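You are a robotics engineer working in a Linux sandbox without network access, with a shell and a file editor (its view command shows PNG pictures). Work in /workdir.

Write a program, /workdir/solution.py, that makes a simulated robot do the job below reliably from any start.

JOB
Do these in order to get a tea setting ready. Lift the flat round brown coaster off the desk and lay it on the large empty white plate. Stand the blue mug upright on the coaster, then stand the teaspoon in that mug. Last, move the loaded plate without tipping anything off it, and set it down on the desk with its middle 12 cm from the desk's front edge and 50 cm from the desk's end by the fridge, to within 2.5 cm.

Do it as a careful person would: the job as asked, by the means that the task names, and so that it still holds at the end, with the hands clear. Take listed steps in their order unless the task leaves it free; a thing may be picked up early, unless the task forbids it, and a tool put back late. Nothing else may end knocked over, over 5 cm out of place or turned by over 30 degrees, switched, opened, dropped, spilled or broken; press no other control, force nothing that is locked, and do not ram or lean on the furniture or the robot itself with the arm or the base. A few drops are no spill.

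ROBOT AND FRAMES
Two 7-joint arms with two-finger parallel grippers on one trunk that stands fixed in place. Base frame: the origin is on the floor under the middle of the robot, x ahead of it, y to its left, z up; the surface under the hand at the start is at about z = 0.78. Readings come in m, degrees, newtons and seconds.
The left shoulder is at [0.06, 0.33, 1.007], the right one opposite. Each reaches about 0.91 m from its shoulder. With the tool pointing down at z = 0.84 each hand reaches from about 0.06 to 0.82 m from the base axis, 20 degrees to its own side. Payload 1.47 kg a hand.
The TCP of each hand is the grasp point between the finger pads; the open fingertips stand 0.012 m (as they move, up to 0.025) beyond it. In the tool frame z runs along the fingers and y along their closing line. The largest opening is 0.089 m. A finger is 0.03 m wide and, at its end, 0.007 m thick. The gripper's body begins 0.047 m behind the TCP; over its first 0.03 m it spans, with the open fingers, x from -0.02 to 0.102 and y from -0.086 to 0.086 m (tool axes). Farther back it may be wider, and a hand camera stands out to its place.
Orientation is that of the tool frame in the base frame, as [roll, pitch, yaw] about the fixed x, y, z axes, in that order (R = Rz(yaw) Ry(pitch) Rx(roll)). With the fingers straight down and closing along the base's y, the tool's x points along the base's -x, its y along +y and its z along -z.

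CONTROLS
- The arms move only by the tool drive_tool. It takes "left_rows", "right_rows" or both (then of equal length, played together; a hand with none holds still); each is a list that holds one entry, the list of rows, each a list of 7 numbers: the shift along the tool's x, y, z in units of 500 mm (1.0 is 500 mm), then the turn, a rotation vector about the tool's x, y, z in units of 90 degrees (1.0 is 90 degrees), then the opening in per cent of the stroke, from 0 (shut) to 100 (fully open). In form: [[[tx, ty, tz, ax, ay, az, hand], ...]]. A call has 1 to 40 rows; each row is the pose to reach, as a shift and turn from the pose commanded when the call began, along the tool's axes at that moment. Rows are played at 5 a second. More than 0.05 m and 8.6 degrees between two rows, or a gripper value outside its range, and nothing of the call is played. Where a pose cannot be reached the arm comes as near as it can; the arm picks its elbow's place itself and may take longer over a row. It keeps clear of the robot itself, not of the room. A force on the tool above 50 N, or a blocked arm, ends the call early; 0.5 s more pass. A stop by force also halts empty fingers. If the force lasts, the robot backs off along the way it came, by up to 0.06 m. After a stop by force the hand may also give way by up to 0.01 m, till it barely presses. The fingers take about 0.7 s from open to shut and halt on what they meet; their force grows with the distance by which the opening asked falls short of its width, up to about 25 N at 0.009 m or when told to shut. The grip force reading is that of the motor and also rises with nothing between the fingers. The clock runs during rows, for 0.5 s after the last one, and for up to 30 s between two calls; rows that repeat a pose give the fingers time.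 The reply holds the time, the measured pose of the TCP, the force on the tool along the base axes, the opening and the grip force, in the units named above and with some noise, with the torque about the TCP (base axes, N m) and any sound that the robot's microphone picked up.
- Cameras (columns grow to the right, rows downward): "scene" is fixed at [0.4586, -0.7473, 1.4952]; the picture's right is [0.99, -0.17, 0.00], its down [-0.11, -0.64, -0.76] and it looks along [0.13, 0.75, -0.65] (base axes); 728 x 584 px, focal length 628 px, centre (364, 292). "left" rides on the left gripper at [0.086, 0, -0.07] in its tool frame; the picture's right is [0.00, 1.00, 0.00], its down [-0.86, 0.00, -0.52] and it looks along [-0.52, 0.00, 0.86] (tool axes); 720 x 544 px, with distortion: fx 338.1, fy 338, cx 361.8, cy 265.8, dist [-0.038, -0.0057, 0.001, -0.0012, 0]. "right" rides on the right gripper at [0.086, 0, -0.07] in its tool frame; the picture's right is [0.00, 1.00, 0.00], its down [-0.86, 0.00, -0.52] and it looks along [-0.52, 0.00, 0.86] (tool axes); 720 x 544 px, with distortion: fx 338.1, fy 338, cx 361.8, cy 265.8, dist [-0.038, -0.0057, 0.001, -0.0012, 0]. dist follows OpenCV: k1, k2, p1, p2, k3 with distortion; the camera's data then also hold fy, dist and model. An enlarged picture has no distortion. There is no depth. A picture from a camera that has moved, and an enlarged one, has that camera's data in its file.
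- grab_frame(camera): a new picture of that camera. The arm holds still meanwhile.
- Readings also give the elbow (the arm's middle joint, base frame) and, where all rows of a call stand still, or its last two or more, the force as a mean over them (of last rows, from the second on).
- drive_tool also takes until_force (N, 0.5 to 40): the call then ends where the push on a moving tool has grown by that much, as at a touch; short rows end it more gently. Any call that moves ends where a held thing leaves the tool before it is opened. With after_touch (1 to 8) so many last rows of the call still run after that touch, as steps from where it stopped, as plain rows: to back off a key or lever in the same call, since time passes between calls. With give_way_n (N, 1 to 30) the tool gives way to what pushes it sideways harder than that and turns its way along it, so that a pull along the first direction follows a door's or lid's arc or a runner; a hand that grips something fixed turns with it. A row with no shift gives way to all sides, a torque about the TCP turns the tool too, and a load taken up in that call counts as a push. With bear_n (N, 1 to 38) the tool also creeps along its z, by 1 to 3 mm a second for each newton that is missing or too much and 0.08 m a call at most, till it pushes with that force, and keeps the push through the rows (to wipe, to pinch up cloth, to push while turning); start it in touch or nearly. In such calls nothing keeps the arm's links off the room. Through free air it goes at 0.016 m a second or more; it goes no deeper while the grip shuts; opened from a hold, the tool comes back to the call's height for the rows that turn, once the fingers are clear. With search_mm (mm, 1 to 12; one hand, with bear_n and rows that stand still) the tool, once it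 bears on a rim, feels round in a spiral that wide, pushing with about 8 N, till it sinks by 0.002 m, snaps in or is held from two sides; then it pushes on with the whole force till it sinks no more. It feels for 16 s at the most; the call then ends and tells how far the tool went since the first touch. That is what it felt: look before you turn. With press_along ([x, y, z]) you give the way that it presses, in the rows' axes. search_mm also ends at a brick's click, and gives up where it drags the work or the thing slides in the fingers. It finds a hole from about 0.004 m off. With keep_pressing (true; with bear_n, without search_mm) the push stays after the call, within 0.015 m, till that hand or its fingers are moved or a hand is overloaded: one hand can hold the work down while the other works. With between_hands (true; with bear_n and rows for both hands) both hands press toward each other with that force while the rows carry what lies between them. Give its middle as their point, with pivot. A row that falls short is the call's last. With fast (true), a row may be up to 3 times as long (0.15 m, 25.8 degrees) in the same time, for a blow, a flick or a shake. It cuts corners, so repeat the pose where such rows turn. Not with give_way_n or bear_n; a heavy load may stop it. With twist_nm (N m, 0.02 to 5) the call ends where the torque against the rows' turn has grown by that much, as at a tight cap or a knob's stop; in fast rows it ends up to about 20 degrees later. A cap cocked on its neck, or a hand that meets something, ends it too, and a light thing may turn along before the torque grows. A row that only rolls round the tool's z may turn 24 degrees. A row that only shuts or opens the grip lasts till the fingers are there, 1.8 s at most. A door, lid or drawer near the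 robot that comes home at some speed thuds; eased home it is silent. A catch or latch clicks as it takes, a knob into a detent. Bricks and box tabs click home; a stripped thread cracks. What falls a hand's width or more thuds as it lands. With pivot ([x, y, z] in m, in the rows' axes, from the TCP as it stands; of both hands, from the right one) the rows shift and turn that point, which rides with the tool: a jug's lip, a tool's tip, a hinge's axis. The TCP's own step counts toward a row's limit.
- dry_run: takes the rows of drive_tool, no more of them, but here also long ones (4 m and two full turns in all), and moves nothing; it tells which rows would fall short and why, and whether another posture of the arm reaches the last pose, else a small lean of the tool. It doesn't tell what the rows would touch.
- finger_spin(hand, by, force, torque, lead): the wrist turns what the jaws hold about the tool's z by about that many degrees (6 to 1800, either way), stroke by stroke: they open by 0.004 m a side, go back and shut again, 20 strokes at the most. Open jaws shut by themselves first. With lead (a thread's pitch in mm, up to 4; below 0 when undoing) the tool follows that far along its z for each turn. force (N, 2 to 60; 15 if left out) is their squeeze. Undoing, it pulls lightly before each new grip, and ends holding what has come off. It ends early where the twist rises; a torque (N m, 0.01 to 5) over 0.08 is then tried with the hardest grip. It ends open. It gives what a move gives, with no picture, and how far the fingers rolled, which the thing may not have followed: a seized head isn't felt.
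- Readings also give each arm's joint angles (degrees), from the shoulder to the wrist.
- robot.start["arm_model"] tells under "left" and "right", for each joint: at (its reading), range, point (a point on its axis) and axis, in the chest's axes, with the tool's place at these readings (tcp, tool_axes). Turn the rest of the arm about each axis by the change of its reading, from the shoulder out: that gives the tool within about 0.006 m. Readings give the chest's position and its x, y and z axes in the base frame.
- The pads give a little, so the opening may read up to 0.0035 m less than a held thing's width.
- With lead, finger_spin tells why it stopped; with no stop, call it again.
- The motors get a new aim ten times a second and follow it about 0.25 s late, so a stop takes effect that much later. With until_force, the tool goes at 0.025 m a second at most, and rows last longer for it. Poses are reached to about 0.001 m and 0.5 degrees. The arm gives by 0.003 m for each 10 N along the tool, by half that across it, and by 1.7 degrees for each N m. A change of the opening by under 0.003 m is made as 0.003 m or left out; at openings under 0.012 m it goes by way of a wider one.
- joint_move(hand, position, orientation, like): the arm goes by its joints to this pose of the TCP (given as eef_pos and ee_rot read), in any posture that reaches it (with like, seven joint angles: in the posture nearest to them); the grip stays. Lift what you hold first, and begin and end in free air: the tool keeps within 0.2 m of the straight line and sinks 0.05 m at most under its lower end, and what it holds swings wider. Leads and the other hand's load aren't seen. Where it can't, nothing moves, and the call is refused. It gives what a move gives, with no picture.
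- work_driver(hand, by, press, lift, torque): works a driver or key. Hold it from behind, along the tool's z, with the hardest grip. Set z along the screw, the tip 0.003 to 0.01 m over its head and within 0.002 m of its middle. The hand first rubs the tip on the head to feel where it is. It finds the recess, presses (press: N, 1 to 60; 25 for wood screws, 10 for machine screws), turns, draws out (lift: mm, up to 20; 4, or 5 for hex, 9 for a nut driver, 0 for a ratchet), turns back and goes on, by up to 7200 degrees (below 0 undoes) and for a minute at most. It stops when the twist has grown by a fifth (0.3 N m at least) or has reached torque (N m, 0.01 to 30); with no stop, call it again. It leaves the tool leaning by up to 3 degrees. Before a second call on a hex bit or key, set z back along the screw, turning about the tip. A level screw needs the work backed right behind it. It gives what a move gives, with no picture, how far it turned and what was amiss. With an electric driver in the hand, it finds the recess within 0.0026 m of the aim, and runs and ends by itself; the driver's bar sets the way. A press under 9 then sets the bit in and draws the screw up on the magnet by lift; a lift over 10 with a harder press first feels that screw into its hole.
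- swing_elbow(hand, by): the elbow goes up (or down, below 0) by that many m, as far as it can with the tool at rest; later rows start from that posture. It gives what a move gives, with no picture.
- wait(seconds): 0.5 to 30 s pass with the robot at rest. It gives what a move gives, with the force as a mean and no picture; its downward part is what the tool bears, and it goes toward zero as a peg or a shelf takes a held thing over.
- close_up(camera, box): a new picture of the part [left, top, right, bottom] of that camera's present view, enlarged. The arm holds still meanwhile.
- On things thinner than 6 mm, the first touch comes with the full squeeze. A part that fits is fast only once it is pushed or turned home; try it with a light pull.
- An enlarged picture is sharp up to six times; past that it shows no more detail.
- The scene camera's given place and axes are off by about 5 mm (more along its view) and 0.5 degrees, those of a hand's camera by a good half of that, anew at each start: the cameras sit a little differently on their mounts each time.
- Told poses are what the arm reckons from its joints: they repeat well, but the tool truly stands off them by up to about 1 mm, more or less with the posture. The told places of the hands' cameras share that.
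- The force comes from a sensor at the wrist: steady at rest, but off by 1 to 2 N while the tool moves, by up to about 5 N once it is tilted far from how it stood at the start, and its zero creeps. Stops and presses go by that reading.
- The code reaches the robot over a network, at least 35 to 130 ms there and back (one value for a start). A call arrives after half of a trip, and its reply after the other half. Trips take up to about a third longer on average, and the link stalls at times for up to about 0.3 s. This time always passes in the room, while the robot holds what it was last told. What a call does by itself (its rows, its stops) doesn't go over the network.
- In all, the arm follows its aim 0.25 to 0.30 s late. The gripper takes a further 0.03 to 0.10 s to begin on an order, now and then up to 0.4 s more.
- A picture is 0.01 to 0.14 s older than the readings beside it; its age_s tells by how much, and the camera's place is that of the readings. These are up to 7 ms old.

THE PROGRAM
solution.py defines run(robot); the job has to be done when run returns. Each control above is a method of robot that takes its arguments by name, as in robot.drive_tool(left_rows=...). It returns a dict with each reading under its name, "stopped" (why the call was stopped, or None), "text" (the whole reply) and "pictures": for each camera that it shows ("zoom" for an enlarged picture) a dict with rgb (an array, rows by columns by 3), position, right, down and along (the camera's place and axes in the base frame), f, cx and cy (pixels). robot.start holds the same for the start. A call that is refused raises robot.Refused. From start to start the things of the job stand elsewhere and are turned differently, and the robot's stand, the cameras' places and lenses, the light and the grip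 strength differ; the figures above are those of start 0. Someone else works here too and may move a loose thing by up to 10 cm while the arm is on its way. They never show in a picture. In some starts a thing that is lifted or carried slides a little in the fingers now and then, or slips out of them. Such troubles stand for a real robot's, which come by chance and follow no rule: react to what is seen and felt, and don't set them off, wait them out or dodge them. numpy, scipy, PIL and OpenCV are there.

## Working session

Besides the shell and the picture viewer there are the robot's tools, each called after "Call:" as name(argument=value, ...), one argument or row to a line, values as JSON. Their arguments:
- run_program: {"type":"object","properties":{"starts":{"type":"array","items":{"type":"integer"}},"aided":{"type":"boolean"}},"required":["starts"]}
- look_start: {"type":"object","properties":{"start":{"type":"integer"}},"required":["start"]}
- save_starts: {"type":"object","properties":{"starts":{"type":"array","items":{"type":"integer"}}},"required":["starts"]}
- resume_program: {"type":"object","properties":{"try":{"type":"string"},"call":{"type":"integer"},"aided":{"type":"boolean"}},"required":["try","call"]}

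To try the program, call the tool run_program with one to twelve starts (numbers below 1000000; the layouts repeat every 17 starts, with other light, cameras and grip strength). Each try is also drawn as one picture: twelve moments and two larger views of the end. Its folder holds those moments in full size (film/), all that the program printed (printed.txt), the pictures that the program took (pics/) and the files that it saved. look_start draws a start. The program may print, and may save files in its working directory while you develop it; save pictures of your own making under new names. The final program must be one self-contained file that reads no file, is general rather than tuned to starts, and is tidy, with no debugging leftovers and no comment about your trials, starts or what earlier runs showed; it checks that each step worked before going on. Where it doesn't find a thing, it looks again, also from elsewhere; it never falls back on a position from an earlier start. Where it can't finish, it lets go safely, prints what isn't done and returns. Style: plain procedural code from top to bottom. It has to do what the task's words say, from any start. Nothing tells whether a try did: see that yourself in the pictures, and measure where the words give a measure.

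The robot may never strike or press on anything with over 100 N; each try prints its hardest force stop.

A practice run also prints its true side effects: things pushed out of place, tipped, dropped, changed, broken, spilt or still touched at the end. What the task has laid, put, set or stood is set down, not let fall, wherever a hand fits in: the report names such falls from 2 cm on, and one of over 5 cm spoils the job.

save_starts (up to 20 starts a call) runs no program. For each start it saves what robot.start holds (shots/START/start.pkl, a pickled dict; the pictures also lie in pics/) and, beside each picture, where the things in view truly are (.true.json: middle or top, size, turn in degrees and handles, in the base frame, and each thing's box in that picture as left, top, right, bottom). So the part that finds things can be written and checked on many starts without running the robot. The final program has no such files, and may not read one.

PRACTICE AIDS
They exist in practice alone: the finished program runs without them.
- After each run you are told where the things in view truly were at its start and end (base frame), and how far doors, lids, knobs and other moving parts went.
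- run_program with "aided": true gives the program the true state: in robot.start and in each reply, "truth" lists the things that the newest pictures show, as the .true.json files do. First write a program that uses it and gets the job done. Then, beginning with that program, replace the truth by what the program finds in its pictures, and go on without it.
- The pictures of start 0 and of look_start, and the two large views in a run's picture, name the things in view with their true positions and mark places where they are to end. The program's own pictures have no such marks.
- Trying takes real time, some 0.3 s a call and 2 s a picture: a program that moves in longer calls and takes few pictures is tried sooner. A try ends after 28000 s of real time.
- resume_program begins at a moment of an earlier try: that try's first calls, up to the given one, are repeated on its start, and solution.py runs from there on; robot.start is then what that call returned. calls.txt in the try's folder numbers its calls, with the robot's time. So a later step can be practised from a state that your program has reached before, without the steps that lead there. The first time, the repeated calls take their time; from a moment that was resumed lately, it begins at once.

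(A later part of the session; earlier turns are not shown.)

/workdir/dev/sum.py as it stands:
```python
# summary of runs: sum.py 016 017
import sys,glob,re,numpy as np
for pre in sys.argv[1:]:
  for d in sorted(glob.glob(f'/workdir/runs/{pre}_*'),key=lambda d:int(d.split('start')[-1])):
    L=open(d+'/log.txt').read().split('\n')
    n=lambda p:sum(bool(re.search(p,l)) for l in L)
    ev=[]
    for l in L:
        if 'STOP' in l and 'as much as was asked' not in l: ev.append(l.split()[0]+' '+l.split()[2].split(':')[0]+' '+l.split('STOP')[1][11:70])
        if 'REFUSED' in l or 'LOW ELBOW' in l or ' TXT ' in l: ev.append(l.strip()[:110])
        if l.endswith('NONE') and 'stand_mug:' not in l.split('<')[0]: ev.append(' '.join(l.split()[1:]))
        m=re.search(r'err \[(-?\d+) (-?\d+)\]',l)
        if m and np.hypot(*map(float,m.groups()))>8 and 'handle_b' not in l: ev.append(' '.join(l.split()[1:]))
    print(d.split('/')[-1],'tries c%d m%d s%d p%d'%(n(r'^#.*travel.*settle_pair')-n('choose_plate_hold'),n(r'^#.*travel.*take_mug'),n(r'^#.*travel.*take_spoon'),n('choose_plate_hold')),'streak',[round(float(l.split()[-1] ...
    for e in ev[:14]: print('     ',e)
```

```bash
cd /workdir; cat dev/p3_job.py; cat dev/mk.sh; cat dev/p9_dbg.py
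```

```text
# ---------------------------------------------------------------- choosing how to take hold

def strain(poses):
    """Cost of poses: 0 with the arms half bent, 1 at full stretch or folded up, and steeply more beyond."""
    cost = 0.0
    for hand, (p, R) in poses.items():
        spare = spare_reach(hand, p, R)
        cost += max(0, 1 - spare / 0.05) ** 2 + 400 * max(0, 0.005 - spare) + max(0, spare - 0.38) / 0.08
    return cost


def skin(poses, opening):
    """Points all over the hands and wrists, a little outside them."""
    half, tip = opening / 2, tip_length(opening)
    rings = [(tip, 0.015, half + 0.007), (-0.01, 0.016, half + 0.016), (-0.04, 0.016, half + 0.04),
             (-0.07, 0.03, 0.055), (-0.1, 0.05, 0.05), (-0.13, 0.045, 0.045), (-0.17, 0.045, 0.045),
             (-0.21, 0.05, 0.05), (-0.25, 0.05, 0.05)]
    points = [((x + 0.01) * np.cos(a), (y + 0.01) * np.sin(a), z)
              for z, x, y in rings for a in np.radians(np.arange(0, 360, 30))]
    points += [(x, y, z) for x in (0.07, 0.115) for y in (-0.028, 0.028) for z in (-0.04, -0.075, -0.11)]
    return np.vstack([p + np.array(points) @ R.T for p, R in poses.values()])


def crowding(points, posts=()):
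    """How many points lie in the clutter or in a post (place, radius, height)."""
    height = points[:, 2] - S["desk"]
    cells = np.rint((points[:, :2] - WORK_AREA[::2]) / 0.01).astype(int).clip(0, np.array(S["clutter"].shape) - 1)
    inside = np.maximum(height, 0) < S["clutter"][tuple(cells.T)]
    for place, radius, top in posts:
        inside |= (np.hypot(*(points - place).T[:2]) < radius) & (height < top)
    return int(inside.sum())


def handle_bearing(top, pics):
    """Which way the handle of the mug with its mouth at top points."""
    base = top[2] - S["desk"] - MUG_H
    mouths = [spot("mug", [pic], top, 0.025, base=base) for pic in pics]
    return 5.0 * np.argmax(sum(handle_votes(pic, mouth["at"]) for pic, mouth in zip(pics, mouths) if mouth))


def mug_posts(top):
    height = top[2] - S["desk"] + 0.005
    return [(top, MUG_R + 0.005, height), (top + 0.058 * heading(handle_bearing(top, S["views"])), 0.022, height)]


# ---------------------------------------------------------------- both hands round a flat thing

def new_hold(place, radius, lean, opening, **more):
    """Both hands leaning away from place, the ends of their lower pads at radius from it and height over the desk.

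    Their cameras face yaw; splay moves both round toward the robot, pitch tips the far side up, and left and
    right are what each hand felt the desk's height to be off by.
    """
    return {"place": at(place, 0), "height": 0.0, "radius": radius, "lean": lean, "opening": opening,
            "yaw": 0.0, "splay": 0.0, "pitch": 0.0, "left": 0.0, "right": 0.0, **more}


def pair(hold, **changes):
    h = {**hold, **changes}
    poses, tip = {}, turn(heading(h["yaw"] + 90), -h["pitch"])
    for hand in HANDS:
        side = side_of(hand)
        facing = h["yaw"] + side * h["splay"]
        R = turn(heading(facing), -side * h["lean"]) @ tilted(facing, 0)
        p = h["radius"] * heading(facing + side * 90) - R @ (0, -side * h["opening"] / 2, tip_length(h["opening"]))
        poses[hand] = (at(h["place"], h["height"] + h[hand]) + tip @ p, tip @ R)
    return poses


def steer(hold, changes, **options):
    """Change a hold smoothly, and note in it how far that went. Gives the trouble, or None."""
    def between(s):
        return {key: hold[key] + s * (value - hold[key]) for key, value in changes.items()}

    trouble = glide(lambda s: pair(hold, **between(s)), **options)
    hold.update(min(map(between, np.linspace(1, 0, 101 if trouble else 1)),
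                    key=lambda part: gap(pair(hold, **part)["left"], S["aim"]["left"])[0]))
    return trouble


def settle_pair(hold, name, base=0.0):
    """Bring both open hands down beside a thing until each feels the desk; False if the thing is not there."""
    if travel(pair(hold, height=HOVER), hold["opening"]):
        return False
    hold["height"] = HOVER
    for height, tolerance in ((0.045, 0.02), (0.016, 0.01)):
        seen = spot(name, look(*HANDS), hold["place"], base=base)
        if seen is None or apart(seen["at"], hold["place"]) > tolerance:
            return False
        if steer(hold, {"place": at(seen["at"], 0), "height": height}, speed=0.025, until_force=6):
            return False
    for hand in HANDS:
        if not feel_down([hand], 0.022):
            return False
        hold[hand] = S["aim"][hand][0][2] - pair(hold, height=0.0)[hand][0][2]
    hold["height"] = 0.0
    seen = spot(name, look(*HANDS), hold["place"], base=base)
    return abs(hold["left"] - hold["right"]) < 0.003 and bool(seen) and apart(seen["at"], hold["place"]) < 0.008


def squeeze(hold):
    """The force with which the hands press toward each other, but for the sensors' zero."""
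    return float((reading("left", "ft_force") - reading("right", "ft_force")) @ heading(hold["yaw"] + 90)) / 2


def weight(hands):
    return -sum(reading(hand, "ft_force")[2] for hand in hands)


# ---------------------------------------------------------------- the coaster

COASTER_LEAN, COASTER_OPENING, COASTER_SQUEEZE = 28.0, 0.025, 6.0


def choose_coaster_hold(place, height, pitches, wish, posts):
    """The hold with which both hands best reach round a coaster at that place."""
    def cost(hold):
        poses = pair(hold)
        return (strain(poses) + crowding(skin(poses, COASTER_OPENING), posts)
                + hold["pitch"] / 12 + abs(hold["yaw"] - wish) / 100)

    return min((new_hold(place, COASTER_R + 0.016, COASTER_LEAN, COASTER_OPENING, height=height, yaw=yaw, pitch=pitch)
                for yaw in range(-60, 61, 5) for pitch in pitches), key=cost)


def carry_coaster(hold, plate, posts):
    """Squeeze the coaster between the lowered hands, lift it and lower it onto the middle of the plate."""
    slack, radius = squeeze(hold), COASTER_R - 0.004
    for _ in range(3):
        steer(hold, {"radius": radius}, speed=0.02, rest=2)
        missing = COASTER_SQUEEZE - (squeeze(hold) - slack)
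        if missing < 1.5:
            break
        radius -= min(0.003, missing / 1300)
    else:
        return
    if steer(hold, {"height": CARRY}, speed=0.04, rest=2):
        return
    for _ in range(4):
        end = choose_coaster_hold(plate, 0.015, (0, 4, 8, 12, 16, 20), hold["yaw"], posts)
        way = [pair(hold, place=hold["place"] + s * (plate - hold["place"]),
                    yaw=hold["yaw"] + s * (end["yaw"] - hold["yaw"])) for s in np.linspace(0.1, 0.9, 9)]
        high = any(crowding(skin(poses, COASTER_OPENING), posts[:2]) for poses in way)
        low = CARRY + COASTER_R * np.sin(np.radians(end["pitch"])) / 2
        for changes in ([{"height": HOVER}] * high + [{key: end[key] for key in ("place", "yaw", "pitch")}]
                        + [{"height": low}] * high):
            if squeeze(hold) - slack < 1.5 or steer(hold, changes, speed=0.1, spin=20, rest=2):
                return
        seen = spot("plate", look(*HANDS), plate, 0.12)
        if seen is None or apart(seen["at"], plate) < 0.004:
            return
        plate = seen["at"]


def part_hands(hold):
    """Lower what the hands may still hold until it rests, then draw them apart."""
    if hold["radius"] < COASTER_R and hold["height"] > 0:
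        steer(hold, {"height": -0.002}, speed=0.018, until_force=3)
    steer(hold, {"radius": hold["radius"] + 0.012, "height": hold["height"] + 0.003}, speed=0.02)


def lay_coaster():
    for _ in range(ATTEMPTS):
        plate, coaster = search("plate")["at"], search("coaster")["at"]
        if apart(coaster, plate) < 0.013:
            return
        posts = mug_posts(search("mug")["at"])
        hold = choose_coaster_hold(coaster, 0.0, (0,), 0, posts + [(plate, PLATE_R, PLATE_H)])
        if settle_pair(hold, "coaster"):
            carry_coaster(hold, plate, posts)
            part_hands(hold)
            S["last"]["coaster"] = hold["place"]
        survey()
    raise GiveUp("the coaster would not go onto the plate")


# ---------------------------------------------------------------- the mug

MUG_OPENING = 0.036


def mug_hand(top, yaw, tilt, side, short=0.0):
    """Tool pose that pinches the mug's wall at its left (side 1) or right, as deep as its round mouth allows."""
    sin, cos = np.sin(np.radians(tilt)), np.cos(np.radians(tilt))
    chord = 0.041
    sunk = min(0.032, (chord - FINGER_W * cos) / sin if chord * cos > FINGER_W else chord * sin)
    corner = top + side * 0.033 * heading(yaw + 90) + (sunk * sin - chord / 2 - short) * heading(yaw) - UP * sunk * cos
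    R = tilted(yaw, tilt)
    return corner - R @ (-FINGER_W / 2, 0, tip_length(0.01)), R


def choose_mug_hold(top, handle, target, hands=HANDS):
    """The hand, bearing, tilt, side and shortfall that reach both the mug and the target and keep off the handle."""
    def cost(choice):
        hand, yaw, tilt, side, short = choice
        there = bearing(target - shoulder(hand))
        return (strain({hand: mug_hand(top + UP * 0.02, yaw, tilt, side, short)})
                + strain({hand: mug_hand(at(target, MUG_H + CARRY), there, tilt, side)})
                + max(0, 75 - abs(wrap(yaw + side * 90 - handle))) / 8 + tilt / 80 + short * 40
                + abs(wrap(yaw - bearing(top - shoulder(hand)))) / 100 + apart(top, shoulder(hand)))

    return min(((hand, bearing(top - shoulder(hand)) + off, tilt, side, short) for hand in hands
                for off in (-30, -15, 0, 15, 30) for tilt in (20, 35, 50, 60) for side in (1, -1)
                for short in (0.0, 0.009)), key=cost)


def choose_mug_turn(hand, foot, handle, target):
    """The turn on the way that leaves the handle pointing ahead or back, clear of where the plate will be held."""
    R = S["aim"][hand][1]
    straight = wrap(bearing(target - shoulder(hand)) - bearing(R[:, 1]) - 90)

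    def cost(angle):
        turned = turn(UP, angle) @ R
        return (strain({hand: (at(target, CARRY) - turned @ foot, turned)}) + abs(angle - straight) / 100
                + 3 * max(0, abs(heading(handle + angle)[1]) - 0.6))

    return min(straight + np.arange(-45, 46, 5), key=cost)


def take_mug(hand, top, handle, target):
    """Pinch the mug's wall and lift it. Gives its foot in the tool frame and its handle's bearing, or None."""
    base = top[2] - S["desk"] - MUG_H
    _, yaw, tilt, side, short = choose_mug_hold(top, handle, target, [hand])
    p, R = mug_hand(top, yaw, max(tilt, 45), 0)
    if travel({hand: (p - 0.11 * heading(yaw) + UP * 0.1, R)}, MUG_OPENING):
        return None
    for height, tolerance in ((0.05, 0.025), (0.033, 0.012), (0.0, 0.006)):
        pics = look(hand)
        seen = spot("mug", pics, top, base=base)
        if seen is None or apart(seen["at"], top) > tolerance:
            return None
        top = seen["at"]
        if height == 0.05:
            handle = handle_bearing(top, pics + S["views"])
            _, yaw, tilt, side, short = choose_mug_hold(top, handle, target, [hand])
        p, R = mug_hand(top, yaw, tilt, side, short)
        empty = weight([hand])
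        if height == 0.05:
            move({hand: (p + UP * height, R)}, speed=0.12, rest=1)
        else:
            creep({hand: (p + UP * height, R)}, 3)
        if gap(pose(hand), (p + UP * height, R))[0] > 0.006:
            return None
    seen = spot("mug", look(hand, other(hand)), top, base=base)
    if seen is None or apart(seen["at"], top) > 0.012:
        return None
    grip([hand], 0)
    trouble = shift([hand], UP * (CARRY - base) - 0.008 * heading(yaw), speed=0.04, rest=3)
    if trouble or not holds(hand) or weight([hand]) - empty < 1.2:
        return None
    return R.T @ (top - UP * MUG_H - short * heading(yaw) - p), handle


def carry_mug(hand, foot, handle, target):
    """Carry the lifted mug low over the desk to over the coaster."""
    R = turn(UP, choose_mug_turn(hand, foot, handle, target)) @ S["aim"][hand][1]
    watched = spot("plate", look(other(hand)), target, 0.12)
    for _ in range(3):
        if move({hand: (at(target, CARRY) - R @ foot, R)}, speed=0.12, spin=25, rest=1):
            return
        pics = look(hand, other(hand))
        held = spot("mug", pics[:1], target, 0.03, base=CARRY)
        if held and apart(held["at"], pose(hand)[0] + R @ foot) > 0.008:
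            foot = R.T @ (held["at"] - UP * MUG_H - pose(hand)[0])
        seen = spot("plate", pics[1:], target, 0.12)
        if watched and seen and apart(seen["at"], watched["at"]) > 0.008:
            target, watched = target + seen["at"] - watched["at"], seen
        if apart(pose(hand)[0] + R @ foot, target) < 0.004:
            return


def let_go(hand, opening):
    """Lower what the hand may still hold until it rests, and open."""
    if holds(hand):
        feel_down([hand], min(0.15, S["aim"][hand][0][2] - at((0, 0), 0.022)[2]), 3.5)
    grip([hand], opening)


def find_standing_mug(plate):
    """The middle of the mug's mouth, on the desk or on the plate."""
    top = search("mug")["at"]
    if apart(top, plate) < PLATE_R:
        top = (spot("mug", S["views"], top, 0.04, base=MUG_BASE) or {"at": top + UP * MUG_BASE})["at"]
    return top


def inspect_setting():
    """Seen from above: the mug's mouth, how far it is off the plate's middle, and whether the teaspoon is in it."""
    for _ in range(2):
        plate = search("plate")["at"]
        pics = look_down(plate)
        below, mouth = spot("plate", pics, plate), spot("mug", pics, plate, base=MUG_BASE)
        if below and mouth:
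            return mouth["at"], apart(mouth["at"], below["at"]), streak_in_mug(pics[0], mouth["at"]) > 0.15
        survey()
    raise GiveUp("the mug is not to be seen on the plate")


def stand_mug():
    for _ in range(ATTEMPTS):
        plate = search("plate")["at"]
        top = find_standing_mug(plate)
        if apart(top, plate) < 0.035 and inspect_setting()[1] < 0.014:
            return
        coaster = spot("coaster", S["views"], plate, 0.02, base=PLATE_FLOOR)
        target = coaster["at"] if coaster and apart(top, plate) > PLATE_R else plate
        handle = handle_bearing(top, S["views"])
        hand = choose_mug_hold(top, handle, target)[0]
        park([other(hand)])
        taken = take_mug(hand, top, handle, target)
        if taken:
            carry_mug(hand, *taken, target)
            S["last"]["mug"] = S["aim"][hand][0]
        let_go(hand, MUG_OPENING)
        survey()
    raise GiveUp("the mug would not go onto the coaster")


# ---------------------------------------------------------------- the teaspoon

SPOON_OPENING, SPOON_GRIP, SPOON_TILT = 0.02, 0.045, 75.0
BOWL_TIP = np.array([SPOON_GRIP - SPOON_L, 0, tip_length(0.005) - 0.009])


def spoon_hand(spoon, height):
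    """Tool pose with the fingertips that high over the desk on both sides of the handle, the camera over its end."""
    place = spoon["at"] - (SPOON_L / 2 - SPOON_GRIP) * heading(spoon["yaw"])
    return at(place, height + tip_length(SPOON_OPENING)), tilted(spoon["yaw"] + 180, 0)


def bowl_hand(x, y, height, yaw, tilt):
    """Tool pose with the held teaspoon's tip that high: level it lies across (x, y), upright it points at it."""
    R = tilted(yaw, tilt)
    return at((x, y), height) - SPOON_L / 2 * (1 - tilt / SPOON_TILT) * heading(yaw) - R @ BOWL_TIP, R


def take_spoon(hand, spoon):
    """Pinch the teaspoon by its handle and lift it, and tell whether it is held."""
    if travel({hand: spoon_hand(spoon, HOVER)}, 0.06):
        return False
    for height, tolerance, opening in ((0.05, 0.025, 0.06), (0.012, 0.01, 0.045)):
        seen = spot("teaspoon", look(hand), spoon["at"], 0.035, yaws=spoon["yaw"] + np.r_[-12:12.1:2, 174:187:4])
        if seen is None or apart(seen["at"], spoon["at"]) > tolerance or abs(wrap(seen["yaw"] - spoon["yaw"])) > 90:
            return False
        spoon = seen
        if creep({hand: spoon_hand(spoon, height)}, opening=opening):
            return False
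    grip([hand], SPOON_OPENING)
    if not feel_down([hand], 0.02, 2.0) or pose(hand)[0][2] > spoon_hand(spoon, 0.005)[0][2]:
        return False
    grip([hand], 0)
    return not shift([hand], UP * 0.03, speed=0.04, rest=1) and holds(hand)


def choose_spoon_way(hand, top):
    """Stations (x, y, height, yaw, tilt) to a free place, round and upright there, and on to above the mug."""
    p, R = S["aim"][hand]
    unwound = bearing(p - shoulder(hand)) - reading(hand, "joint angles")[6]
    facing = unwound + wrap(bearing(R[:, 0]) - unwound)
    here = p + R @ BOWL_TIP + SPOON_L / 2 * heading(facing)
    straight, high = bearing(top - shoulder(hand)), MUG_BASE + MUG_H + 0.025
    yaw = min(straight - side_of(hand) * np.arange(30, 71, 5),
              key=lambda a: strain({hand: bowl_hand(*top[:2], 0.03, a, SPOON_TILT)}) + abs(abs(a - straight) - 50) / 60)
    posts = [(top, PLATE_R + 0.01, PLATE_H + 0.02), (top, HANDLE_R + 0.01, high)]
    ring = np.array([r * heading(a) + UP * h for a in range(0, 360, 20) for r, h in ((0.085, 0.025), (0.14, 0.09))])

    def cost(place):
        poses = [{hand: bowl_hand(*place[:2], CARRY, yaw, tilt)} for tilt in (0, 40, SPOON_TILT)]
        swept = np.vstack([place + ring, [at(here + s * (place - here), 0.025) for s in np.linspace(0, 1, 10)]])
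        return (sum(strain(p) + crowding(skin(p, 0.005), posts) for p in poses) + crowding(swept, posts)
                + 20 * max(0, 0.16 - (place - S["corner"]) @ S["inward"]) + apart(place, here) + 2 * apart(place, top))

    place = min(grid((0.42, 0.7, -0.5, 0.4), 0.03, 0).reshape(-1, 3), key=cost)
    beside, aim = top + 0.12 * unit(place - at(top, 0)), top - 0.004 * heading(yaw)
    return np.array([(*here[:2], CARRY, facing, 0), (*place[:2], CARRY, facing, 0), (*place[:2], CARRY, yaw, 0),
                     (*place[:2], CARRY, yaw, SPOON_TILT), (*beside[:2], high, yaw, SPOON_TILT),
                     (*aim[:2], high, yaw, SPOON_TILT)])


def go_between(hand, a, b):
    return glide(lambda s: {hand: bowl_hand(*(a + s * (b - a)))}, speed=0.12, spin=30)


def insert_spoon(hand, top):
    """Turn the lifted teaspoon upright low over the desk and stand it in the mug, or else lay it down again."""
    way = choose_spoon_way(hand, top)
    watched, reached = spot("mug", look(other(hand)), top, base=MUG_BASE), 0
    while reached < len(way) - 1 and not go_between(hand, way[reached], way[reached + 1]):
        reached += 1
    if reached == len(way) - 1 and holds(hand):
        moved, yaw = drift("mug", other(hand), watched, base=MUG_BASE), way[-1][3]
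        if not watched or (moved is not None and np.linalg.norm(moved) < 0.008):
            floor = bowl_hand(*(top - 0.014 * heading(yaw))[:2], MUG_BASE - 0.01, yaw, SPOON_TILT)
            touched = creep({hand: floor}, 2.5)
            if touched and holds(hand) and pose(hand)[0][2] < floor[0][2] + 0.045:
                shift([hand], UP * 0.002, opening=0.025, rest=2)
                shift([hand], UP * 0.02 - 0.07 * floor[1][:, 2], speed=0.06)
                return
    S["last"]["teaspoon"] = S["aim"][hand][0]
    if holds(hand):
        move({hand: bowl_hand(*way[reached])}, speed=0.05)
        while reached > 2 and not go_between(hand, way[reached], way[reached - 1]):
            reached -= 1


def stand_spoon():
    for _ in range(ATTEMPTS):
        top, _, filled = inspect_setting()
        if filled:
            return
        spoon = search("teaspoon")
        hand = nearer_hand(spoon["at"])
        park([other(hand)])
        if take_spoon(hand, spoon):
            insert_spoon(hand, top)
        let_go(hand, 0.025)
        survey()
    raise GiveUp("the teaspoon would not go into the mug")


# ---------------------------------------------------------------- the loaded plate

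PLATE_LEAN, PLATE_OPENING, PLATE_GRIP_R, PLATE_LIFT = 55.0, 0.027, 0.085, 0.02


def choose_plate_hold(plate, posts):
    def cost(hold):
        outer, inner = pair(hold), pair(hold, radius=PLATE_GRIP_R)
        points = np.vstack([skin(outer, PLATE_OPENING), skin(inner, PLATE_OPENING)])
        return strain(outer) + crowding(points, posts) / 3 + hold["splay"] / 20 + abs(hold["yaw"]) / 80

    return min((new_hold(plate, PLATE_R + 0.016, PLATE_LEAN, PLATE_OPENING, height=0.006, yaw=yaw, splay=splay)
                for yaw in range(-40, 41, 5) for splay in range(0, 31, 5)), key=cost)


def carry_plate(hold):
    """Slide the lowered hands onto the rim, pinch it, and carry the plate just over the desk to its goal."""
    steer(hold, {"height": 0.001}, speed=0.02, rest=2)
    empty = weight(HANDS)
    steer(hold, {"radius": PLATE_GRIP_R}, speed=0.02)
    for opening in (0.018, 0.009):
        steer(hold, {"opening": opening}, opening=opening, speed=0.02)
    grip(HANDS, 0)
    if not all(map(holds, HANDS)) or steer(hold, {"height": PLATE_LIFT}, speed=0.025, rest=3):
        return
    if all(map(holds, HANDS)) and weight(HANDS) - empty > 2.5:
        steer(hold, {"place": S["goal"], "yaw": 0.0}, speed=0.08, spin=15, rest=2)


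def set_plate_down(hold):
    if hold["height"] > 0.002:
        steer(hold, {"height": 0.001}, speed=0.018, until_force=10, rest=1)
    for opening in (0.009, 0.018, PLATE_OPENING):
        steer(hold, {"opening": opening}, opening=opening, speed=0.02)
    steer(hold, {"radius": PLATE_R + 0.02}, speed=0.03)


def move_plate():
    for _ in range(ATTEMPTS):
        plate = search("plate")["at"]
        if apart(plate, S["goal"]) < 0.012:
            return
        hold = choose_plate_hold(plate, mug_posts(find_standing_mug(plate))[1:])
        if settle_pair(hold, "plate"):
            carry_plate(hold)
            set_plate_down(hold)
            S["last"].update(plate=hold["place"], mug=hold["place"])
        survey()
    raise GiveUp("the plate would not go to its place")


def run(robot):
    S.clear()
    S.update({"robot": robot, "readings": robot.start, "desk": DESK_HEIGHT, "desk colour": {}, "last": {}})
    S["aim"] = {hand: pose(hand) for hand in HANDS}
    S["opening"] = {hand: STROKE for hand in HANDS}
    load_arms(robot.start)
    for camera, pic in robot.start["pictures"].items():
        develop(pic, camera)
    try:
        measure_desk()
        survey()
        lay_coaster()
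        stand_mug()
        stand_spoon()
        move_plate()
        _, off_middle, filled = inspect_setting()
        park(HANDS)
        if off_middle > 0.025 or not filled:
            raise GiveUp("the mug or the teaspoon has shifted on the way")
        print("The tea setting is ready.")
    except GiveUp as reason:
        print("Not done:", reason)
cd /workdir; cat dev/p0_head.py dev/p1_see.py dev/p2_move.py dev/p3_job.py > solution.py
[ "$1" = final ] || cat dev/p9_dbg.py >> solution.py
python3 -c "import ast;ast.parse(open('solution.py').read())"


# ---- DEBUG OVERLAY (development only)
import sys as _sys, pickle as _pk, time as _t
_print=print; _log=open('log.txt','w')
def print(*a):
    _print(*a,file=_log,flush=True)
    if a and str(a[0]).startswith(('Not','The','END','Still')): _print(*a)
_D={'truth':{}, 'n':0, 'pics':[]}
_call,_spot,_run,_develop,_md=call,spot,run,develop,measure_desk
_NAME={'plate':'side plate'}
def _who():
    f=_sys._getframe(2); out=[]
    while f and len(out)<2:
        n=f.f_code.co_name
        if n not in('play','glide','move','shift','steer','creep','<listcomp>','<genexpr>','look','call','<lambda>'): out.append('%s:%d'%(n,f.f_lineno))
        f=f.f_back
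    return '<'.join(out)
def _f(v,k=1): return '['+' '.join('%.*f'%(k,x) for x in v)+']'
def call(control,**a):
    _D['n']+=1
    try: r=_call(control,**a)
    except Exception as e:
        print('#%d %s %s REFUSED %s'%(_D['n'],control,_who(),e)); raise
    if r.get('truth'):
        _D['now']={t['name']:t for t in r['truth']}; 
        for n,t in _D['now'].items():
            o=_D['truth'].get(n)
            if n in('coaster','side plate','mug','teaspoon') and (o is None or np.abs(np.array(o['centre'])-t['centre']).max()>0.0015 or abs(o['tilt']-t['tilt'])>1):
                print('      T',n,t['centre'],t['yaw'],'tilt',t['tilt'],t['foot_top_z']); _D['truth'][n]=t
            elif o is None: _D['truth'][n]=t
    if control in('drive_tool','joint_move'):
        hs=[h for h in HANDS if h+'_rows' in a or a.get('hand')==h]
        print('#%d t%.0f %s'%(_D['n'],r['time_s'],_who()),*['%s p%s F%s o%.4f%s'%(h[0],_f(r[h+'_eef_pos'],4),_f(r[h+'_ft_force']),r[h+'_opening'],' q'+_f(r[h+'_joint angles'],0)) for h in hs],('STOP '+r['stopped'][:110]) if r['stopped'] else '')
        for l in r['text'].split('\n'):
            if not l.startswith(('stops so far','left_','right_','time_s','chest','left joints','right joints','stopped','truth')) and l.strip(): print('      TXT',l[:200])
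        for h in hs:
            if r[h+'_elbow'][2]<1.05: print('      LOW ELBOW',h,r[h+'_elbow'])
    return r
def develop(pic,camera):
    p=_develop(pic,camera); p['camera']=camera; p['n']=_D['n']
    _D['pics'].append({'pic':{k:v for k,v in pic.items() if k!='rgb'},'camera':camera,'n':_D['n'],'readings':{k:v for k,v in S['readings'].items() if k not in('pictures','truth','arm_model')},'truth':dict(_D['truth']),'jpg':cv2.imencode('.png',pic['rgb'])[1] if 0 else None})
    return p
def spot(name,pics,near=None,*a,**k):
    r=_spot(name,pics,near,*a,**k); t=_D['truth'].get(_NAME.get(name,name)); e=''
    if r is not None and t:
        c=np.array(t['centre'])
        if name=='mug': c=c-0.019*heading(t['yaw'])
        e='err '+_f((r['at']-c)[:2]*1000,0)+(' yaw %.0f'%wrap(r['yaw']-t['yaw']) if 'yaw' in r else '')
    print('   see',name,_who(),''.join(p['camera'][0] for p in pics),'#%d'%pics[-1]['n'],'NONE' if r is None else '%s %.2f %s'%(_f(r['at'][:2],3),r['score'],e))
    return r
def measure_desk(*a):
    _md(*a); t=_D['truth'].get('desk top fridge end')
    print('   goal',_f(S['goal'][:2],4),'yaw %.1f'%bearing(S['inward']),'err '+_f((S['goal'][:2]-np.array(t['top'][:2])+[0.23,0.09])*1000,0) if t else '')
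def _wrap(name):
    f=globals()[name]
    def g(*a,**k):
        r=f(*a,**k); print('   choose',name,{k:np.round(v,3).tolist() for k,v in r.items()} if isinstance(r,dict) else r); return r
    globals()[name]=g
for _n in [n for n in list(globals()) if n.startswith(('choose_','streak_'))]: _wrap(_n)
def run(robot):
    for t in robot.start.get('truth') or []: _D['truth'][t['name']]=t
    try: _run(robot)
    finally:
        _pk.dump({'pics':_D['pics'],'arm_model':robot.start['arm_model'],'S':{k:S.get(k) for k in('desk','desk colour','corner','inward','along','goal','arm')}},open('dbg.pkl','wb'))
        print('END calls',_D['n'],'t',S['readings']['time_s'])
```

Call:
run_program(
  starts=[2,3,4,5,6,8],
  aided=true,
)

```text
start 2: the program ran to its end; ended at 215 s after 137 calls; force stops 0; side effects: none; picture: runs/018_start2/film.png
truly, at the start (base frame, m): coaster middle [0.464, 0.274, 0.783], turned 6.0 degrees; side plate middle [0.486, 0.008, 0.79], turned 82.0 degrees; mug middle [0.913, 0.317, 0.827], turned 19.0 degrees; teaspoon middle [0.547, -0.304, 0.787], turned 79.0 degrees; desk top fridge end top [0.69, 0.26, 0.78], turned -90.0 degrees; green rag middle [0.453, 0.559, 0.787], its own corners [[0.347, 0.631, 0.783], [0.349, 0.616, 0.79], [0.526, 0.65, 0.79], [0.525, 0.653, 0.783]], 53% lying open
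truly, at the end (base frame, m): coaster middle [0.465, 0.165, 0.789], turned 7.0 degrees; side plate middle [0.465, 0.167, 0.79], turned 81.0 degrees; mug middle [0.484, 0.158, 0.84], turned -17.0 degrees; teaspoon middle [0.468, 0.183, 0.862], turned -95.0 degrees; desk top fridge end top [0.69, 0.26, 0.78], turned -90.0 degrees; lid middle [0.73, -0.5, 0.978], turned -82.0 degrees; green rag middle [0.453, 0.559, 0.787], its own corners [[0.347, 0.631, 0.783], [0.349, 0.616, 0.79], [0.526, 0.65, 0.79], [0.525, 0.653, 0.783]], 53% lying open; plum drink bottle middle [0.73, -0.5, 0.881], turned -82.0 degrees
truly, parts that move: chair seat turns from 0 (shut) to 360 (open) degrees: 0 at the start, 0 to 0 on the way, 0 at the end
The tea setting is ready.
END calls 137 t 215.1

start 3: the program ran to its end; ended at 243 s after 155 calls; force stops 0; side effects: none; picture: runs/018_start3/film.png
truly, at the start (base frame, m): coaster middle [0.495, 0.188, 0.783], turned -59.0 degrees; side plate middle [0.585, -0.082, 0.79], turned -171.0 degrees; mug middle [0.824, 0.156, 0.827], turned -13.0 degrees; teaspoon middle [0.65, -0.508, 0.787], turned -8.0 degrees; desk top fridge end top [0.69, 0.16, 0.78], turned -90.0 degrees; green rag middle [0.453, 0.459, 0.787], its own corners [[0.347, 0.531, 0.783], [0.349, 0.516, 0.79], [0.526, 0.55, 0.79], [0.525, 0.553, 0.783]], 53% lying open
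truly, at the end (base frame, m): coaster middle [0.464, 0.074, 0.789], turned -43.0 degrees; side plate middle [0.464, 0.072, 0.79], turned -161.0 degrees; mug middle [0.482, 0.069, 0.84], turned -22.0 degrees; teaspoon middle [0.467, 0.096, 0.862], turned -101.0 degrees; desk top fridge end top [0.69, 0.16, 0.78], turned -90.0 degrees; green rag middle [0.453, 0.459, 0.787], its own corners [[0.347, 0.531, 0.783], [0.349, 0.516, 0.79], [0.526, 0.55, 0.79], [0.525, 0.553, 0.783]], 53% lying open; lid middle [0.73, -0.6, 0.978], turned -82.0 degrees
truly, parts that move: chair seat turns from 0 (shut) to 360 (open) degrees: 0 at the start, 0 to 0 on the way, 0 at the end; surface cleaner bottle trigger turns from 0 (shut) to 20 (open) degrees: -0 at the start, -0 to -0 on the way, -0 at the end
The tea setting is ready.
END calls 155 t 243.3

start 4: the program ran to its end; ended at 218 s after 134 calls; force stops 0; side effects: none; picture: runs/018_start4/film.png
truly, at the start (base frame, m): coaster middle [0.536, 0.283, 0.783], turned 141.0 degrees; side plate middle [0.428, -0.131, 0.79], turned 86.0 degrees; mug middle [0.722, 0.2, 0.827], turned -134.0 degrees; teaspoon middle [0.485, -0.456, 0.787], turned -88.0 degrees; desk top fridge end top [0.69, 0.21, 0.78], turned -90.0 degrees
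truly, at the end (base frame, m): coaster middle [0.465, 0.122, 0.789], turned 124.0 degrees; side plate middle [0.466, 0.119, 0.79], turned 71.0 degrees; mug middle [0.447, 0.128, 0.84], turned 169.0 degrees; teaspoon middle [0.472, 0.143, 0.862], turned -113.0 degrees; desk top fridge end top [0.69, 0.21, 0.78], turned -90.0 degrees; green rag middle [0.453, 0.509, 0.787], its own corners [[0.347, 0.581, 0.783], [0.349, 0.566, 0.79], [0.526, 0.6, 0.79], [0.525, 0.603, 0.783]], 53% lying open; lid middle [0.73, -0.55, 0.978], turned -82.0 degrees; plum drink bottle middle [0.73, -0.55, 0.881], turned -82.0 degrees
truly, parts that move: chair seat turns from 0 (shut) to 360 (open) degrees: 0 at the start, 0 to 0 on the way, 0 at the end; wide desk drawer slides from 0 (shut) to 340 (open) mm: 0 at the start, 0 to 0 on the way, 0 at the end
The tea setting is ready.
END calls 134 t 217.5

start 5: the program ran to its end; ended at 219 s after 138 calls; force stops 0; side effects: none; picture: runs/018_start5/film.png
truly, at the start (base frame, m): coaster middle [0.575, 0.21, 0.783], turned 61.0 degrees; side plate middle [0.576, -0.081, 0.79], turned 2.0 degrees; mug middle [0.803, 0.191, 0.827], turned -158.0 degrees; teaspoon middle [0.445, -0.272, 0.787], turned 31.0 degrees; desk top fridge end top [0.69, 0.21, 0.78], turned -90.0 degrees; green rag middle [0.453, 0.509, 0.787], its own corners [[0.346, 0.581, 0.783], [0.349, 0.566, 0.79], [0.526, 0.6, 0.79], [0.525, 0.603, 0.783]], 53% lying open
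truly, at the end (base frame, m): coaster middle [0.465, 0.118, 0.789], turned 87.0 degrees; side plate middle [0.461, 0.12, 0.79], turned 27.0 degrees; mug middle [0.455, 0.112, 0.84], turned -160.0 degrees; teaspoon middle [0.469, 0.139, 0.862], turned -78.0 degrees; desk top fridge end top [0.69, 0.21, 0.78], turned -90.0 degrees; green rag middle [0.453, 0.509, 0.787], its own corners [[0.346, 0.581, 0.783], [0.349, 0.566, 0.79], [0.526, 0.6, 0.79], [0.525, 0.603, 0.783]], 53% lying open; plum drink bottle middle [0.73, -0.55, 0.881], turned -82.0 degrees
truly, parts that move: chair seat turns from 0 (shut) to 360 (open) degrees: 0 at the start, 0 to 0 on the way, 0 at the end; top desk drawer slides from 0 (shut) to 340 (open) mm: 0 at the start, 0 to 0 on the way, 0 at the end; middle desk drawer slides from 0 (shut) to 340 (open) mm: 0 at the start, 0 to 0 on the way, 0 at the end
The tea setting is ready.
END calls 138 t 219.0

start 6: the program ran to its end; ended at 204 s after 134 calls; force stops 0; side effects: none; picture: runs/018_start6/film.png
truly, at the start (base frame, m): coaster middle [0.486, 0.264, 0.783], turned 139.0 degrees; side plate middle [0.608, -0.02, 0.79], turned 6.0 degrees; mug middle [0.79, 0.223, 0.827], turned 42.0 degrees; teaspoon middle [0.597, -0.197, 0.787], turned 165.0 degrees; desk top fridge end top [0.69, 0.26, 0.78], turned -90.0 degrees
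truly, at the end (base frame, m): coaster middle [0.463, 0.173, 0.789], turned 153.0 degrees; side plate middle [0.463, 0.172, 0.79], turned 21.0 degrees; mug middle [0.482, 0.187, 0.84], turned 33.0 degrees; teaspoon middle [0.469, 0.196, 0.861], turned -85.0 degrees; desk top fridge end top [0.69, 0.26, 0.78], turned -90.0 degrees; lid middle [0.73, -0.5, 0.978], turned -82.0 degrees; green rag middle [0.453, 0.559, 0.787], its own corners [[0.346, 0.631, 0.783], [0.349, 0.616, 0.79], [0.526, 0.65, 0.79], [0.525, 0.653, 0.783]], 53% lying open; plum drink bottle middle [0.73, -0.5, 0.881], turned -82.0 degrees
truly, parts that move: wide desk drawer slides from 0 (shut) to 340 (open) mm: 0 at the start, 0 to 0 on the way, 0 at the end; chair seat turns from 0 (shut) to 360 (open) degrees: 0 at the start, 0 to 0 on the way, 0 at the end; surface cleaner bottle trigger turns from 0 (shut) to 20 (open) degrees: -0 at the start, -0 to -0 on the way, -0 at the end
The tea setting is ready.
END calls 134 t 204.3

start 8: the program ran to its end; ended at 214 s after 133 calls; force stops 0; side effects: none; picture: runs/018_start8/film.png
truly, at the start (base frame, m): coaster middle [0.463, 0.182, 0.783], turned -155.0 degrees; side plate middle [0.622, -0.034, 0.79], turned -95.0 degrees; mug middle [0.929, 0.256, 0.827], turned -152.0 degrees; teaspoon middle [0.437, -0.323, 0.787], turned -170.0 degrees; desk top fridge end top [0.69, 0.21, 0.78], turned -90.0 degrees
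truly, at the end (base frame, m): coaster middle [0.465, 0.12, 0.789], turned -156.0 degrees; side plate middle [0.466, 0.12, 0.79], turned -96.0 degrees; mug middle [0.444, 0.12, 0.84], turned -180.0 degrees; teaspoon middle [0.466, 0.14, 0.862], turned -103.0 degrees; desk top fridge end top [0.69, 0.21, 0.78], turned -90.0 degrees; green rag middle [0.453, 0.509, 0.787], its own corners [[0.347, 0.581, 0.783], [0.349, 0.566, 0.79], [0.526, 0.6, 0.79], [0.525, 0.603, 0.783]], 53% lying open; lid middle [0.73, -0.55, 0.978], turned -82.0 degrees; plum drink bottle middle [0.73, -0.55, 0.881], turned -82.0 degrees
truly, parts that move: chair seat turns from 0 (shut) to 360 (open) degrees: 0 at the start, 0 to 0 on the way, 0 at the end
The tea setting is ready.
END calls 133 t 213.6
```

```bash
cd /workdir; python3 dev/sum.py 018
```

```text
018_start2 tries c1 m1 s1 p1 streak [0.1, 0.1, 0.3, 0.23] ['The tea setting is ready.', 'END calls 137 t 215.1']
      mug handle_bearing:684<mug_posts:690 l #7 NONE
      mug handle_bearing:684<stand_mug:954 l #35 NONE
      mug handle_bearing:684<take_mug:881 l #35 NONE
018_start3 tries c2 m1 s1 p1 streak [0.08, 0.09, 0.26, 0.2] ['The tea setting is ready.', 'END calls 155 t 243.3']
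      mug search:606<lay_coaster:814 lrs #9 [0.815 0.160] 0.66 err [10 -0]
      mug search:608<lay_coaster:814 lrs #9 [0.815 0.161] 0.71 err [9 0]
      mug search:606<lay_coaster:814 lrs #29 [0.815 0.161] 0.65 err [9 0]
      mug search:608<lay_coaster:814 lrs #29 [0.816 0.161] 0.70 err [10 1]
      mug search:606<find_standing_mug:928 lrs #57 [0.815 0.160] 0.63 err [9 -1]
      mug search:608<find_standing_mug:928 lrs #57 [0.815 0.161] 0.68 err [9 0]
      mug search:606<find_standing_mug:928 lrs #81 [0.594 -0.076] 0.66 err [8 2]
      mug search:608<find_standing_mug:928 lrs #81 [0.595 -0.079] 0.64 err [9 -1]
      mug search:606<find_standing_mug:928 lrs #115 [0.595 -0.080] 0.59 err [9 -2]
      mug search:608<find_standing_mug:928 lrs #115 [0.595 -0.079] 0.61 err [9 -1]
018_start4 tries c1 m1 s1 p1 streak [0.1, 0.1, 0.29, 0.21] ['The tea setting is ready.', 'END calls 134 t 217.5']
018_start5 tries c1 m1 s1 p1 streak [0.09, 0.08, 0.27, 0.29] ['The tea setting is ready.', 'END calls 138 t 219.0']
018_start6 tries c1 m1 s1 p1 streak [0.08, 0.08, 0.28, 0.27] ['The tea setting is ready.', 'END calls 134 t 204.3']
      [0.4690 0.1690] yaw -0.0 err [9 -1]
      mug search:606<find_standing_mug:928 lrs #61 [0.622 -0.011] 0.67 err [11 5]
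      mug search:608<find_standing_mug:928 lrs #61 [0.623 -0.013] 0.77 err [11 2]
      mug insert_spoon:1034<stand_spoon:1062 l #78 [0.616 -0.008] 0.78 err [4 8]
      mug drift:628<insert_spoon:1038 l #84 [0.616 -0.008] 0.78 err [4 8]
      mug search:606<find_standing_mug:928 lrs #94 [0.622 -0.013] 0.62 err [10 3]
      mug search:608<find_standing_mug:928 lrs #94 [0.623 -0.015] 0.74 err [11 1]
      plate settle_pair:734<move_plate:1111 lr #105 [0.612 -0.027] 0.44 err [4 -7]
018_start8 tries c1 m1 s1 p1 streak [0.09, 0.08, 0.29, 0.21] ['The tea setting is ready.', 'END calls 133 t 213.6']
      mug handle_bearing:684<mug_posts:690 l #7 NONE
      mug handle_bearing:684<stand_mug:954 l #34 NONE
      mug handle_bearing:684<take_mug:881 l #34 NONE
      LOW ELBOW left [0.3562, 0.326, 1.04]
      LOW ELBOW left [0.356, 0.3261, 1.041]
      mug search:606<find_standing_mug:928 lrs #60 [0.626 -0.033] 0.63 err [8 1]
      mug search:608<find_standing_mug:928 lrs #60 [0.627 -0.032] 0.66 err [9 2]
```

Call:
run_program(
  starts=[1,9,10,11,14,15,16],
  aided=true,
)

```text
start 1: the program ran to its end; ended at 245 s after 156 calls; force stops 0; side effects: none; picture: runs/019_start1/film.png
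truly, at the start (base frame, m): coaster middle [0.547, 0.369, 0.783], turned -44.0 degrees; side plate middle [0.526, 0.059, 0.79], turned -170.0 degrees; mug middle [0.727, 0.079, 0.827], turned 144.0 degrees; teaspoon middle [0.489, -0.272, 0.787], turned -42.0 degrees; desk top fridge end top [0.69, 0.26, 0.78], turned -90.0 degrees; green rag middle [0.453, 0.559, 0.787], its own corners [[0.347, 0.631, 0.783], [0.349, 0.616, 0.79], [0.526, 0.65, 0.79], [0.525, 0.653, 0.783]], 53% lying open
truly, at the end (base frame, m): coaster middle [0.463, 0.175, 0.789], turned -9.0 degrees; side plate middle [0.464, 0.172, 0.79], turned -136.0 degrees; mug middle [0.446, 0.177, 0.84], turned 180.0 degrees; teaspoon middle [0.456, 0.192, 0.861], turned -56.0 degrees; desk top fridge end top [0.69, 0.26, 0.78], turned -90.0 degrees; lid middle [0.73, -0.5, 0.978], turned -82.0 degrees; green rag middle [0.453, 0.559, 0.787], its own corners [[0.347, 0.631, 0.783], [0.349, 0.616, 0.79], [0.526, 0.65, 0.79], [0.525, 0.653, 0.783]], 53% lying open; plum drink bottle middle [0.73, -0.5, 0.881], turned -82.0 degrees
truly, parts that move: wide desk drawer slides from 0 (shut) to 340 (open) mm: 0 at the start, 0 to 0 on the way, 0 at the end; chair seat turns from 0 (shut) to 360 (open) degrees: 0 at the start, 0 to 0 on the way, 0 at the end; top desk drawer slides from 0 (shut) to 340 (open) mm: 0 at the start, 0 to 0 on the way, 0 at the end
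The tea setting is ready.
END calls 156 t 245.2

start 9: the program ran to its end; ended at 233 s after 141 calls; force stops 0; side effects: none; picture: runs/019_start9/film.png
truly, at the start (base frame, m): coaster middle [0.635, 0.304, 0.783], turned -149.0 degrees; side plate middle [0.536, -0.048, 0.79], turned 1.0 degrees; mug middle [0.744, 0.145, 0.827], turned 88.0 degrees; teaspoon middle [0.398, -0.308, 0.787], turned -127.0 degrees; desk top fridge end top [0.69, 0.21, 0.78], turned -90.0 degrees; green rag middle [0.453, 0.509, 0.787], its own corners [[0.347, 0.581, 0.783], [0.349, 0.566, 0.79], [0.526, 0.6, 0.79], [0.525, 0.603, 0.783]], 53% lying open
truly, at the end (base frame, m): coaster middle [0.469, 0.123, 0.789], turned -158.0 degrees; side plate middle [0.47, 0.12, 0.79], turned 0.0 degrees; mug middle [0.486, 0.135, 0.84], turned 33.0 degrees; teaspoon middle [0.473, 0.145, 0.861], turned -95.0 degrees; desk top fridge end top [0.69, 0.21, 0.78], turned -90.0 degrees; green rag middle [0.453, 0.509, 0.787], its own corners [[0.347, 0.581, 0.783], [0.349, 0.566, 0.79], [0.526, 0.6, 0.79], [0.525, 0.603, 0.783]], 53% lying open; plum drink bottle middle [0.73, -0.55, 0.881], turned -82.0 degrees
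truly, parts that move: chair seat turns from 0 (shut) to 360 (open) degrees: 0 at the start, 0 to 0 on the way, 0 at the end; wide desk drawer slides from 0 (shut) to 340 (open) mm: 0 at the start, 0 to 0 on the way, 0 at the end
The tea setting is ready.
END calls 141 t 233.2

start 10: the program ran to its end; ended at 219 s after 137 calls; force stops 0; side effects: none; picture: runs/019_start10/film.png
truly, at the start (base frame, m): coaster middle [0.448, 0.234, 0.783], turned -124.0 degrees; side plate middle [0.519, -0.07, 0.79], turned -5.0 degrees; mug middle [0.829, 0.07, 0.827], turned -122.0 degrees; teaspoon middle [0.504, -0.436, 0.787], turned 25.0 degrees; desk top fridge end top [0.69, 0.21, 0.78], turned -90.0 degrees; green rag middle [0.453, 0.509, 0.787], its own corners [[0.347, 0.581, 0.783], [0.349, 0.566, 0.79], [0.526, 0.6, 0.79], [0.525, 0.603, 0.783]], 53% lying open
truly, at the end (base frame, m): coaster middle [0.463, 0.118, 0.789], turned -122.0 degrees; side plate middle [0.465, 0.119, 0.79], turned -5.0 degrees; mug middle [0.445, 0.11, 0.84], turned -146.0 degrees; teaspoon middle [0.462, 0.142, 0.863], turned -99.0 degrees; desk top fridge end top [0.69, 0.21, 0.78], turned -90.0 degrees; green rag middle [0.453, 0.509, 0.787], its own corners [[0.347, 0.581, 0.783], [0.349, 0.566, 0.79], [0.526, 0.6, 0.79], [0.525, 0.603, 0.783]], 53% lying open; lid middle [0.73, -0.55, 0.978], turned -82.0 degrees; plum drink bottle middle [0.73, -0.55, 0.881], turned -82.0 degrees
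truly, parts that move: chair seat turns from 0 (shut) to 360 (open) degrees: 0 at the start, 0 to 0 on the way, 0 at the end
The tea setting is ready.
END calls 137 t 218.8

start 11: the program ran to its end; ended at 315 s after 198 calls; force stops 0; side effects: none; picture: runs/019_start11/film.png
truly, at the start (base frame, m): coaster middle [0.44, 0.109, 0.783], turned 8.0 degrees; side plate middle [0.676, 0.11, 0.79], turned 95.0 degrees; mug middle [0.642, 0.345, 0.827], turned -128.0 degrees; teaspoon middle [0.548, -0.374, 0.787], turned -175.0 degrees; desk top fridge end top [0.69, 0.21, 0.78], turned -90.0 degrees; green rag middle [0.453, 0.509, 0.787], its own corners [[0.347, 0.581, 0.783], [0.349, 0.566, 0.79], [0.526, 0.6, 0.79], [0.525, 0.603, 0.783]], 53% lying open
truly, at the end (base frame, m): coaster middle [0.463, 0.12, 0.789], turned 11.0 degrees; side plate middle [0.463, 0.124, 0.79], turned 98.0 degrees; mug middle [0.461, 0.112, 0.84], turned -148.0 degrees; teaspoon middle [0.478, 0.133, 0.859], turned -75.0 degrees; desk top fridge end top [0.69, 0.21, 0.78], turned -90.0 degrees; green rag middle [0.453, 0.509, 0.787], its own corners [[0.347, 0.581, 0.783], [0.349, 0.566, 0.79], [0.526, 0.6, 0.79], [0.525, 0.603, 0.783]], 53% lying open; plum drink bottle middle [0.73, -0.55, 0.881], turned -82.0 degrees
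truly, parts that move: chair seat turns from 0 (shut) to 360 (open) degrees: 0 at the start, 0 to 0 on the way, 0 at the end; top desk drawer slides from 0 (shut) to 340 (open) mm: 0 at the start, 0 to 0 on the way, 0 at the end
The tea setting is ready.
END calls 198 t 314.5

start 14: the program ran to its end; ended at 207 s after 134 calls; force stops 0; side effects: none; picture: runs/019_start14/film.png
truly, at the start (base frame, m): coaster middle [0.464, 0.228, 0.783], turned 28.0 degrees; side plate middle [0.571, -0.069, 0.79], turned 174.0 degrees; mug middle [0.929, 0.173, 0.827], turned -3.0 degrees; teaspoon middle [0.441, -0.305, 0.787], turned -108.0 degrees; desk top fridge end top [0.69, 0.21, 0.78], turned -90.0 degrees
truly, at the end (base frame, m): coaster middle [0.465, 0.119, 0.789], turned 13.0 degrees; side plate middle [0.466, 0.12, 0.79], turned 159.0 degrees; mug middle [0.474, 0.103, 0.84], turned -48.0 degrees; teaspoon middle [0.472, 0.132, 0.861], turned -122.0 degrees; desk top fridge end top [0.69, 0.21, 0.78], turned -90.0 degrees; green rag middle [0.453, 0.509, 0.787], its own corners [[0.347, 0.581, 0.783], [0.349, 0.566, 0.79], [0.526, 0.6, 0.79], [0.525, 0.603, 0.783]], 53% lying open; lid middle [0.73, -0.55, 0.978], turned -82.0 degrees; plum drink bottle middle [0.73, -0.55, 0.881], turned -82.0 degrees
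truly, parts that move: chair seat turns from 0 (shut) to 360 (open) degrees: 0 at the start, 0 to 0 on the way, 0 at the end; wide desk drawer slides from 0 (shut) to 340 (open) mm: 0 at the start, 0 to 0 on the way, 0 at the end
The tea setting is ready.
END calls 134 t 207.1

start 15: the program ran to its end; ended at 258 s after 155 calls; force stops 0; side effects: none; picture: runs/019_start15/film.png
truly, at the start (base frame, m): coaster middle [0.472, 0.152, 0.783], turned 148.0 degrees; side plate middle [0.549, -0.159, 0.79], turned -99.0 degrees; mug middle [0.828, -0.006, 0.827], turned 164.0 degrees; teaspoon middle [0.482, -0.327, 0.787], turned 18.0 degrees; desk top fridge end top [0.69, 0.21, 0.78], turned -90.0 degrees
truly, at the end (base frame, m): coaster middle [0.462, 0.127, 0.789], turned 148.0 degrees; side plate middle [0.461, 0.129, 0.79], turned -99.0 degrees; mug middle [0.445, 0.135, 0.84], turned 160.0 degrees; teaspoon middle [0.47, 0.148, 0.863], turned -111.0 degrees; desk top fridge end top [0.69, 0.21, 0.78], turned -90.0 degrees; green rag middle [0.453, 0.509, 0.787], its own corners [[0.347, 0.581, 0.783], [0.349, 0.566, 0.79], [0.526, 0.6, 0.79], [0.525, 0.603, 0.783]], 53% lying open; lid middle [0.73, -0.55, 0.978], turned -82.0 degrees; plum drink bottle middle [0.73, -0.55, 0.881], turned -82.0 degrees
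truly, parts that move: chair seat turns from 0 (shut) to 360 (open) degrees: 0 at the start, 0 to 0 on the way, 0 at the end; top desk drawer slides from 0 (shut) to 340 (open) mm: 0 at the start, 0 to 0 on the way, 0 at the end
The tea setting is ready.
END calls 155 t 258.2

start 16: the program ran to its end; ended at 291 s after 177 calls; force stops 0; side effects: none; picture: runs/019_start16/film.png
truly, at the start (base frame, m): coaster middle [0.427, 0.333, 0.783], turned -41.0 degrees; side plate middle [0.544, -0.013, 0.79], turned 99.0 degrees; mug middle [0.758, 0.024, 0.827], turned 15.0 degrees; teaspoon middle [0.591, -0.285, 0.787], turned 113.0 degrees; desk top fridge end top [0.69, 0.21, 0.78], turned -90.0 degrees
truly, at the end (base frame, m): coaster middle [0.458, 0.12, 0.789], turned -41.0 degrees; side plate middle [0.459, 0.121, 0.79], turned 99.0 degrees; mug middle [0.476, 0.123, 0.84], turned 11.0 degrees; teaspoon middle [0.459, 0.14, 0.862], turned -98.0 degrees; desk top fridge end top [0.69, 0.21, 0.78], turned -90.0 degrees; green rag middle [0.453, 0.509, 0.787], its own corners [[0.347, 0.581, 0.783], [0.349, 0.566, 0.79], [0.526, 0.6, 0.79], [0.525, 0.603, 0.783]], 53% lying open; lid middle [0.73, -0.55, 0.978], turned -82.0 degrees; plum drink bottle middle [0.73, -0.55, 0.881], turned -82.0 degrees
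truly, parts that move: wide desk drawer slides from 0 (shut) to 340 (open) mm: 0 at the start, 0 to 0 on the way, 0 at the end; chair seat turns from 0 (shut) to 360 (open) degrees: 0 at the start, 0 to 0 on the way, 0 at the end; top desk drawer slides from 0 (shut) to 340 (open) mm: 0 at the start, 0 to 0 on the way, 0 at the end; surface cleaner bottle trigger turns from 0 (shut) to 20 (open) degrees: -0 at the start, -0 to -0 on the way, -0 at the end
The tea setting is ready.
END calls 177 t 291.2
```

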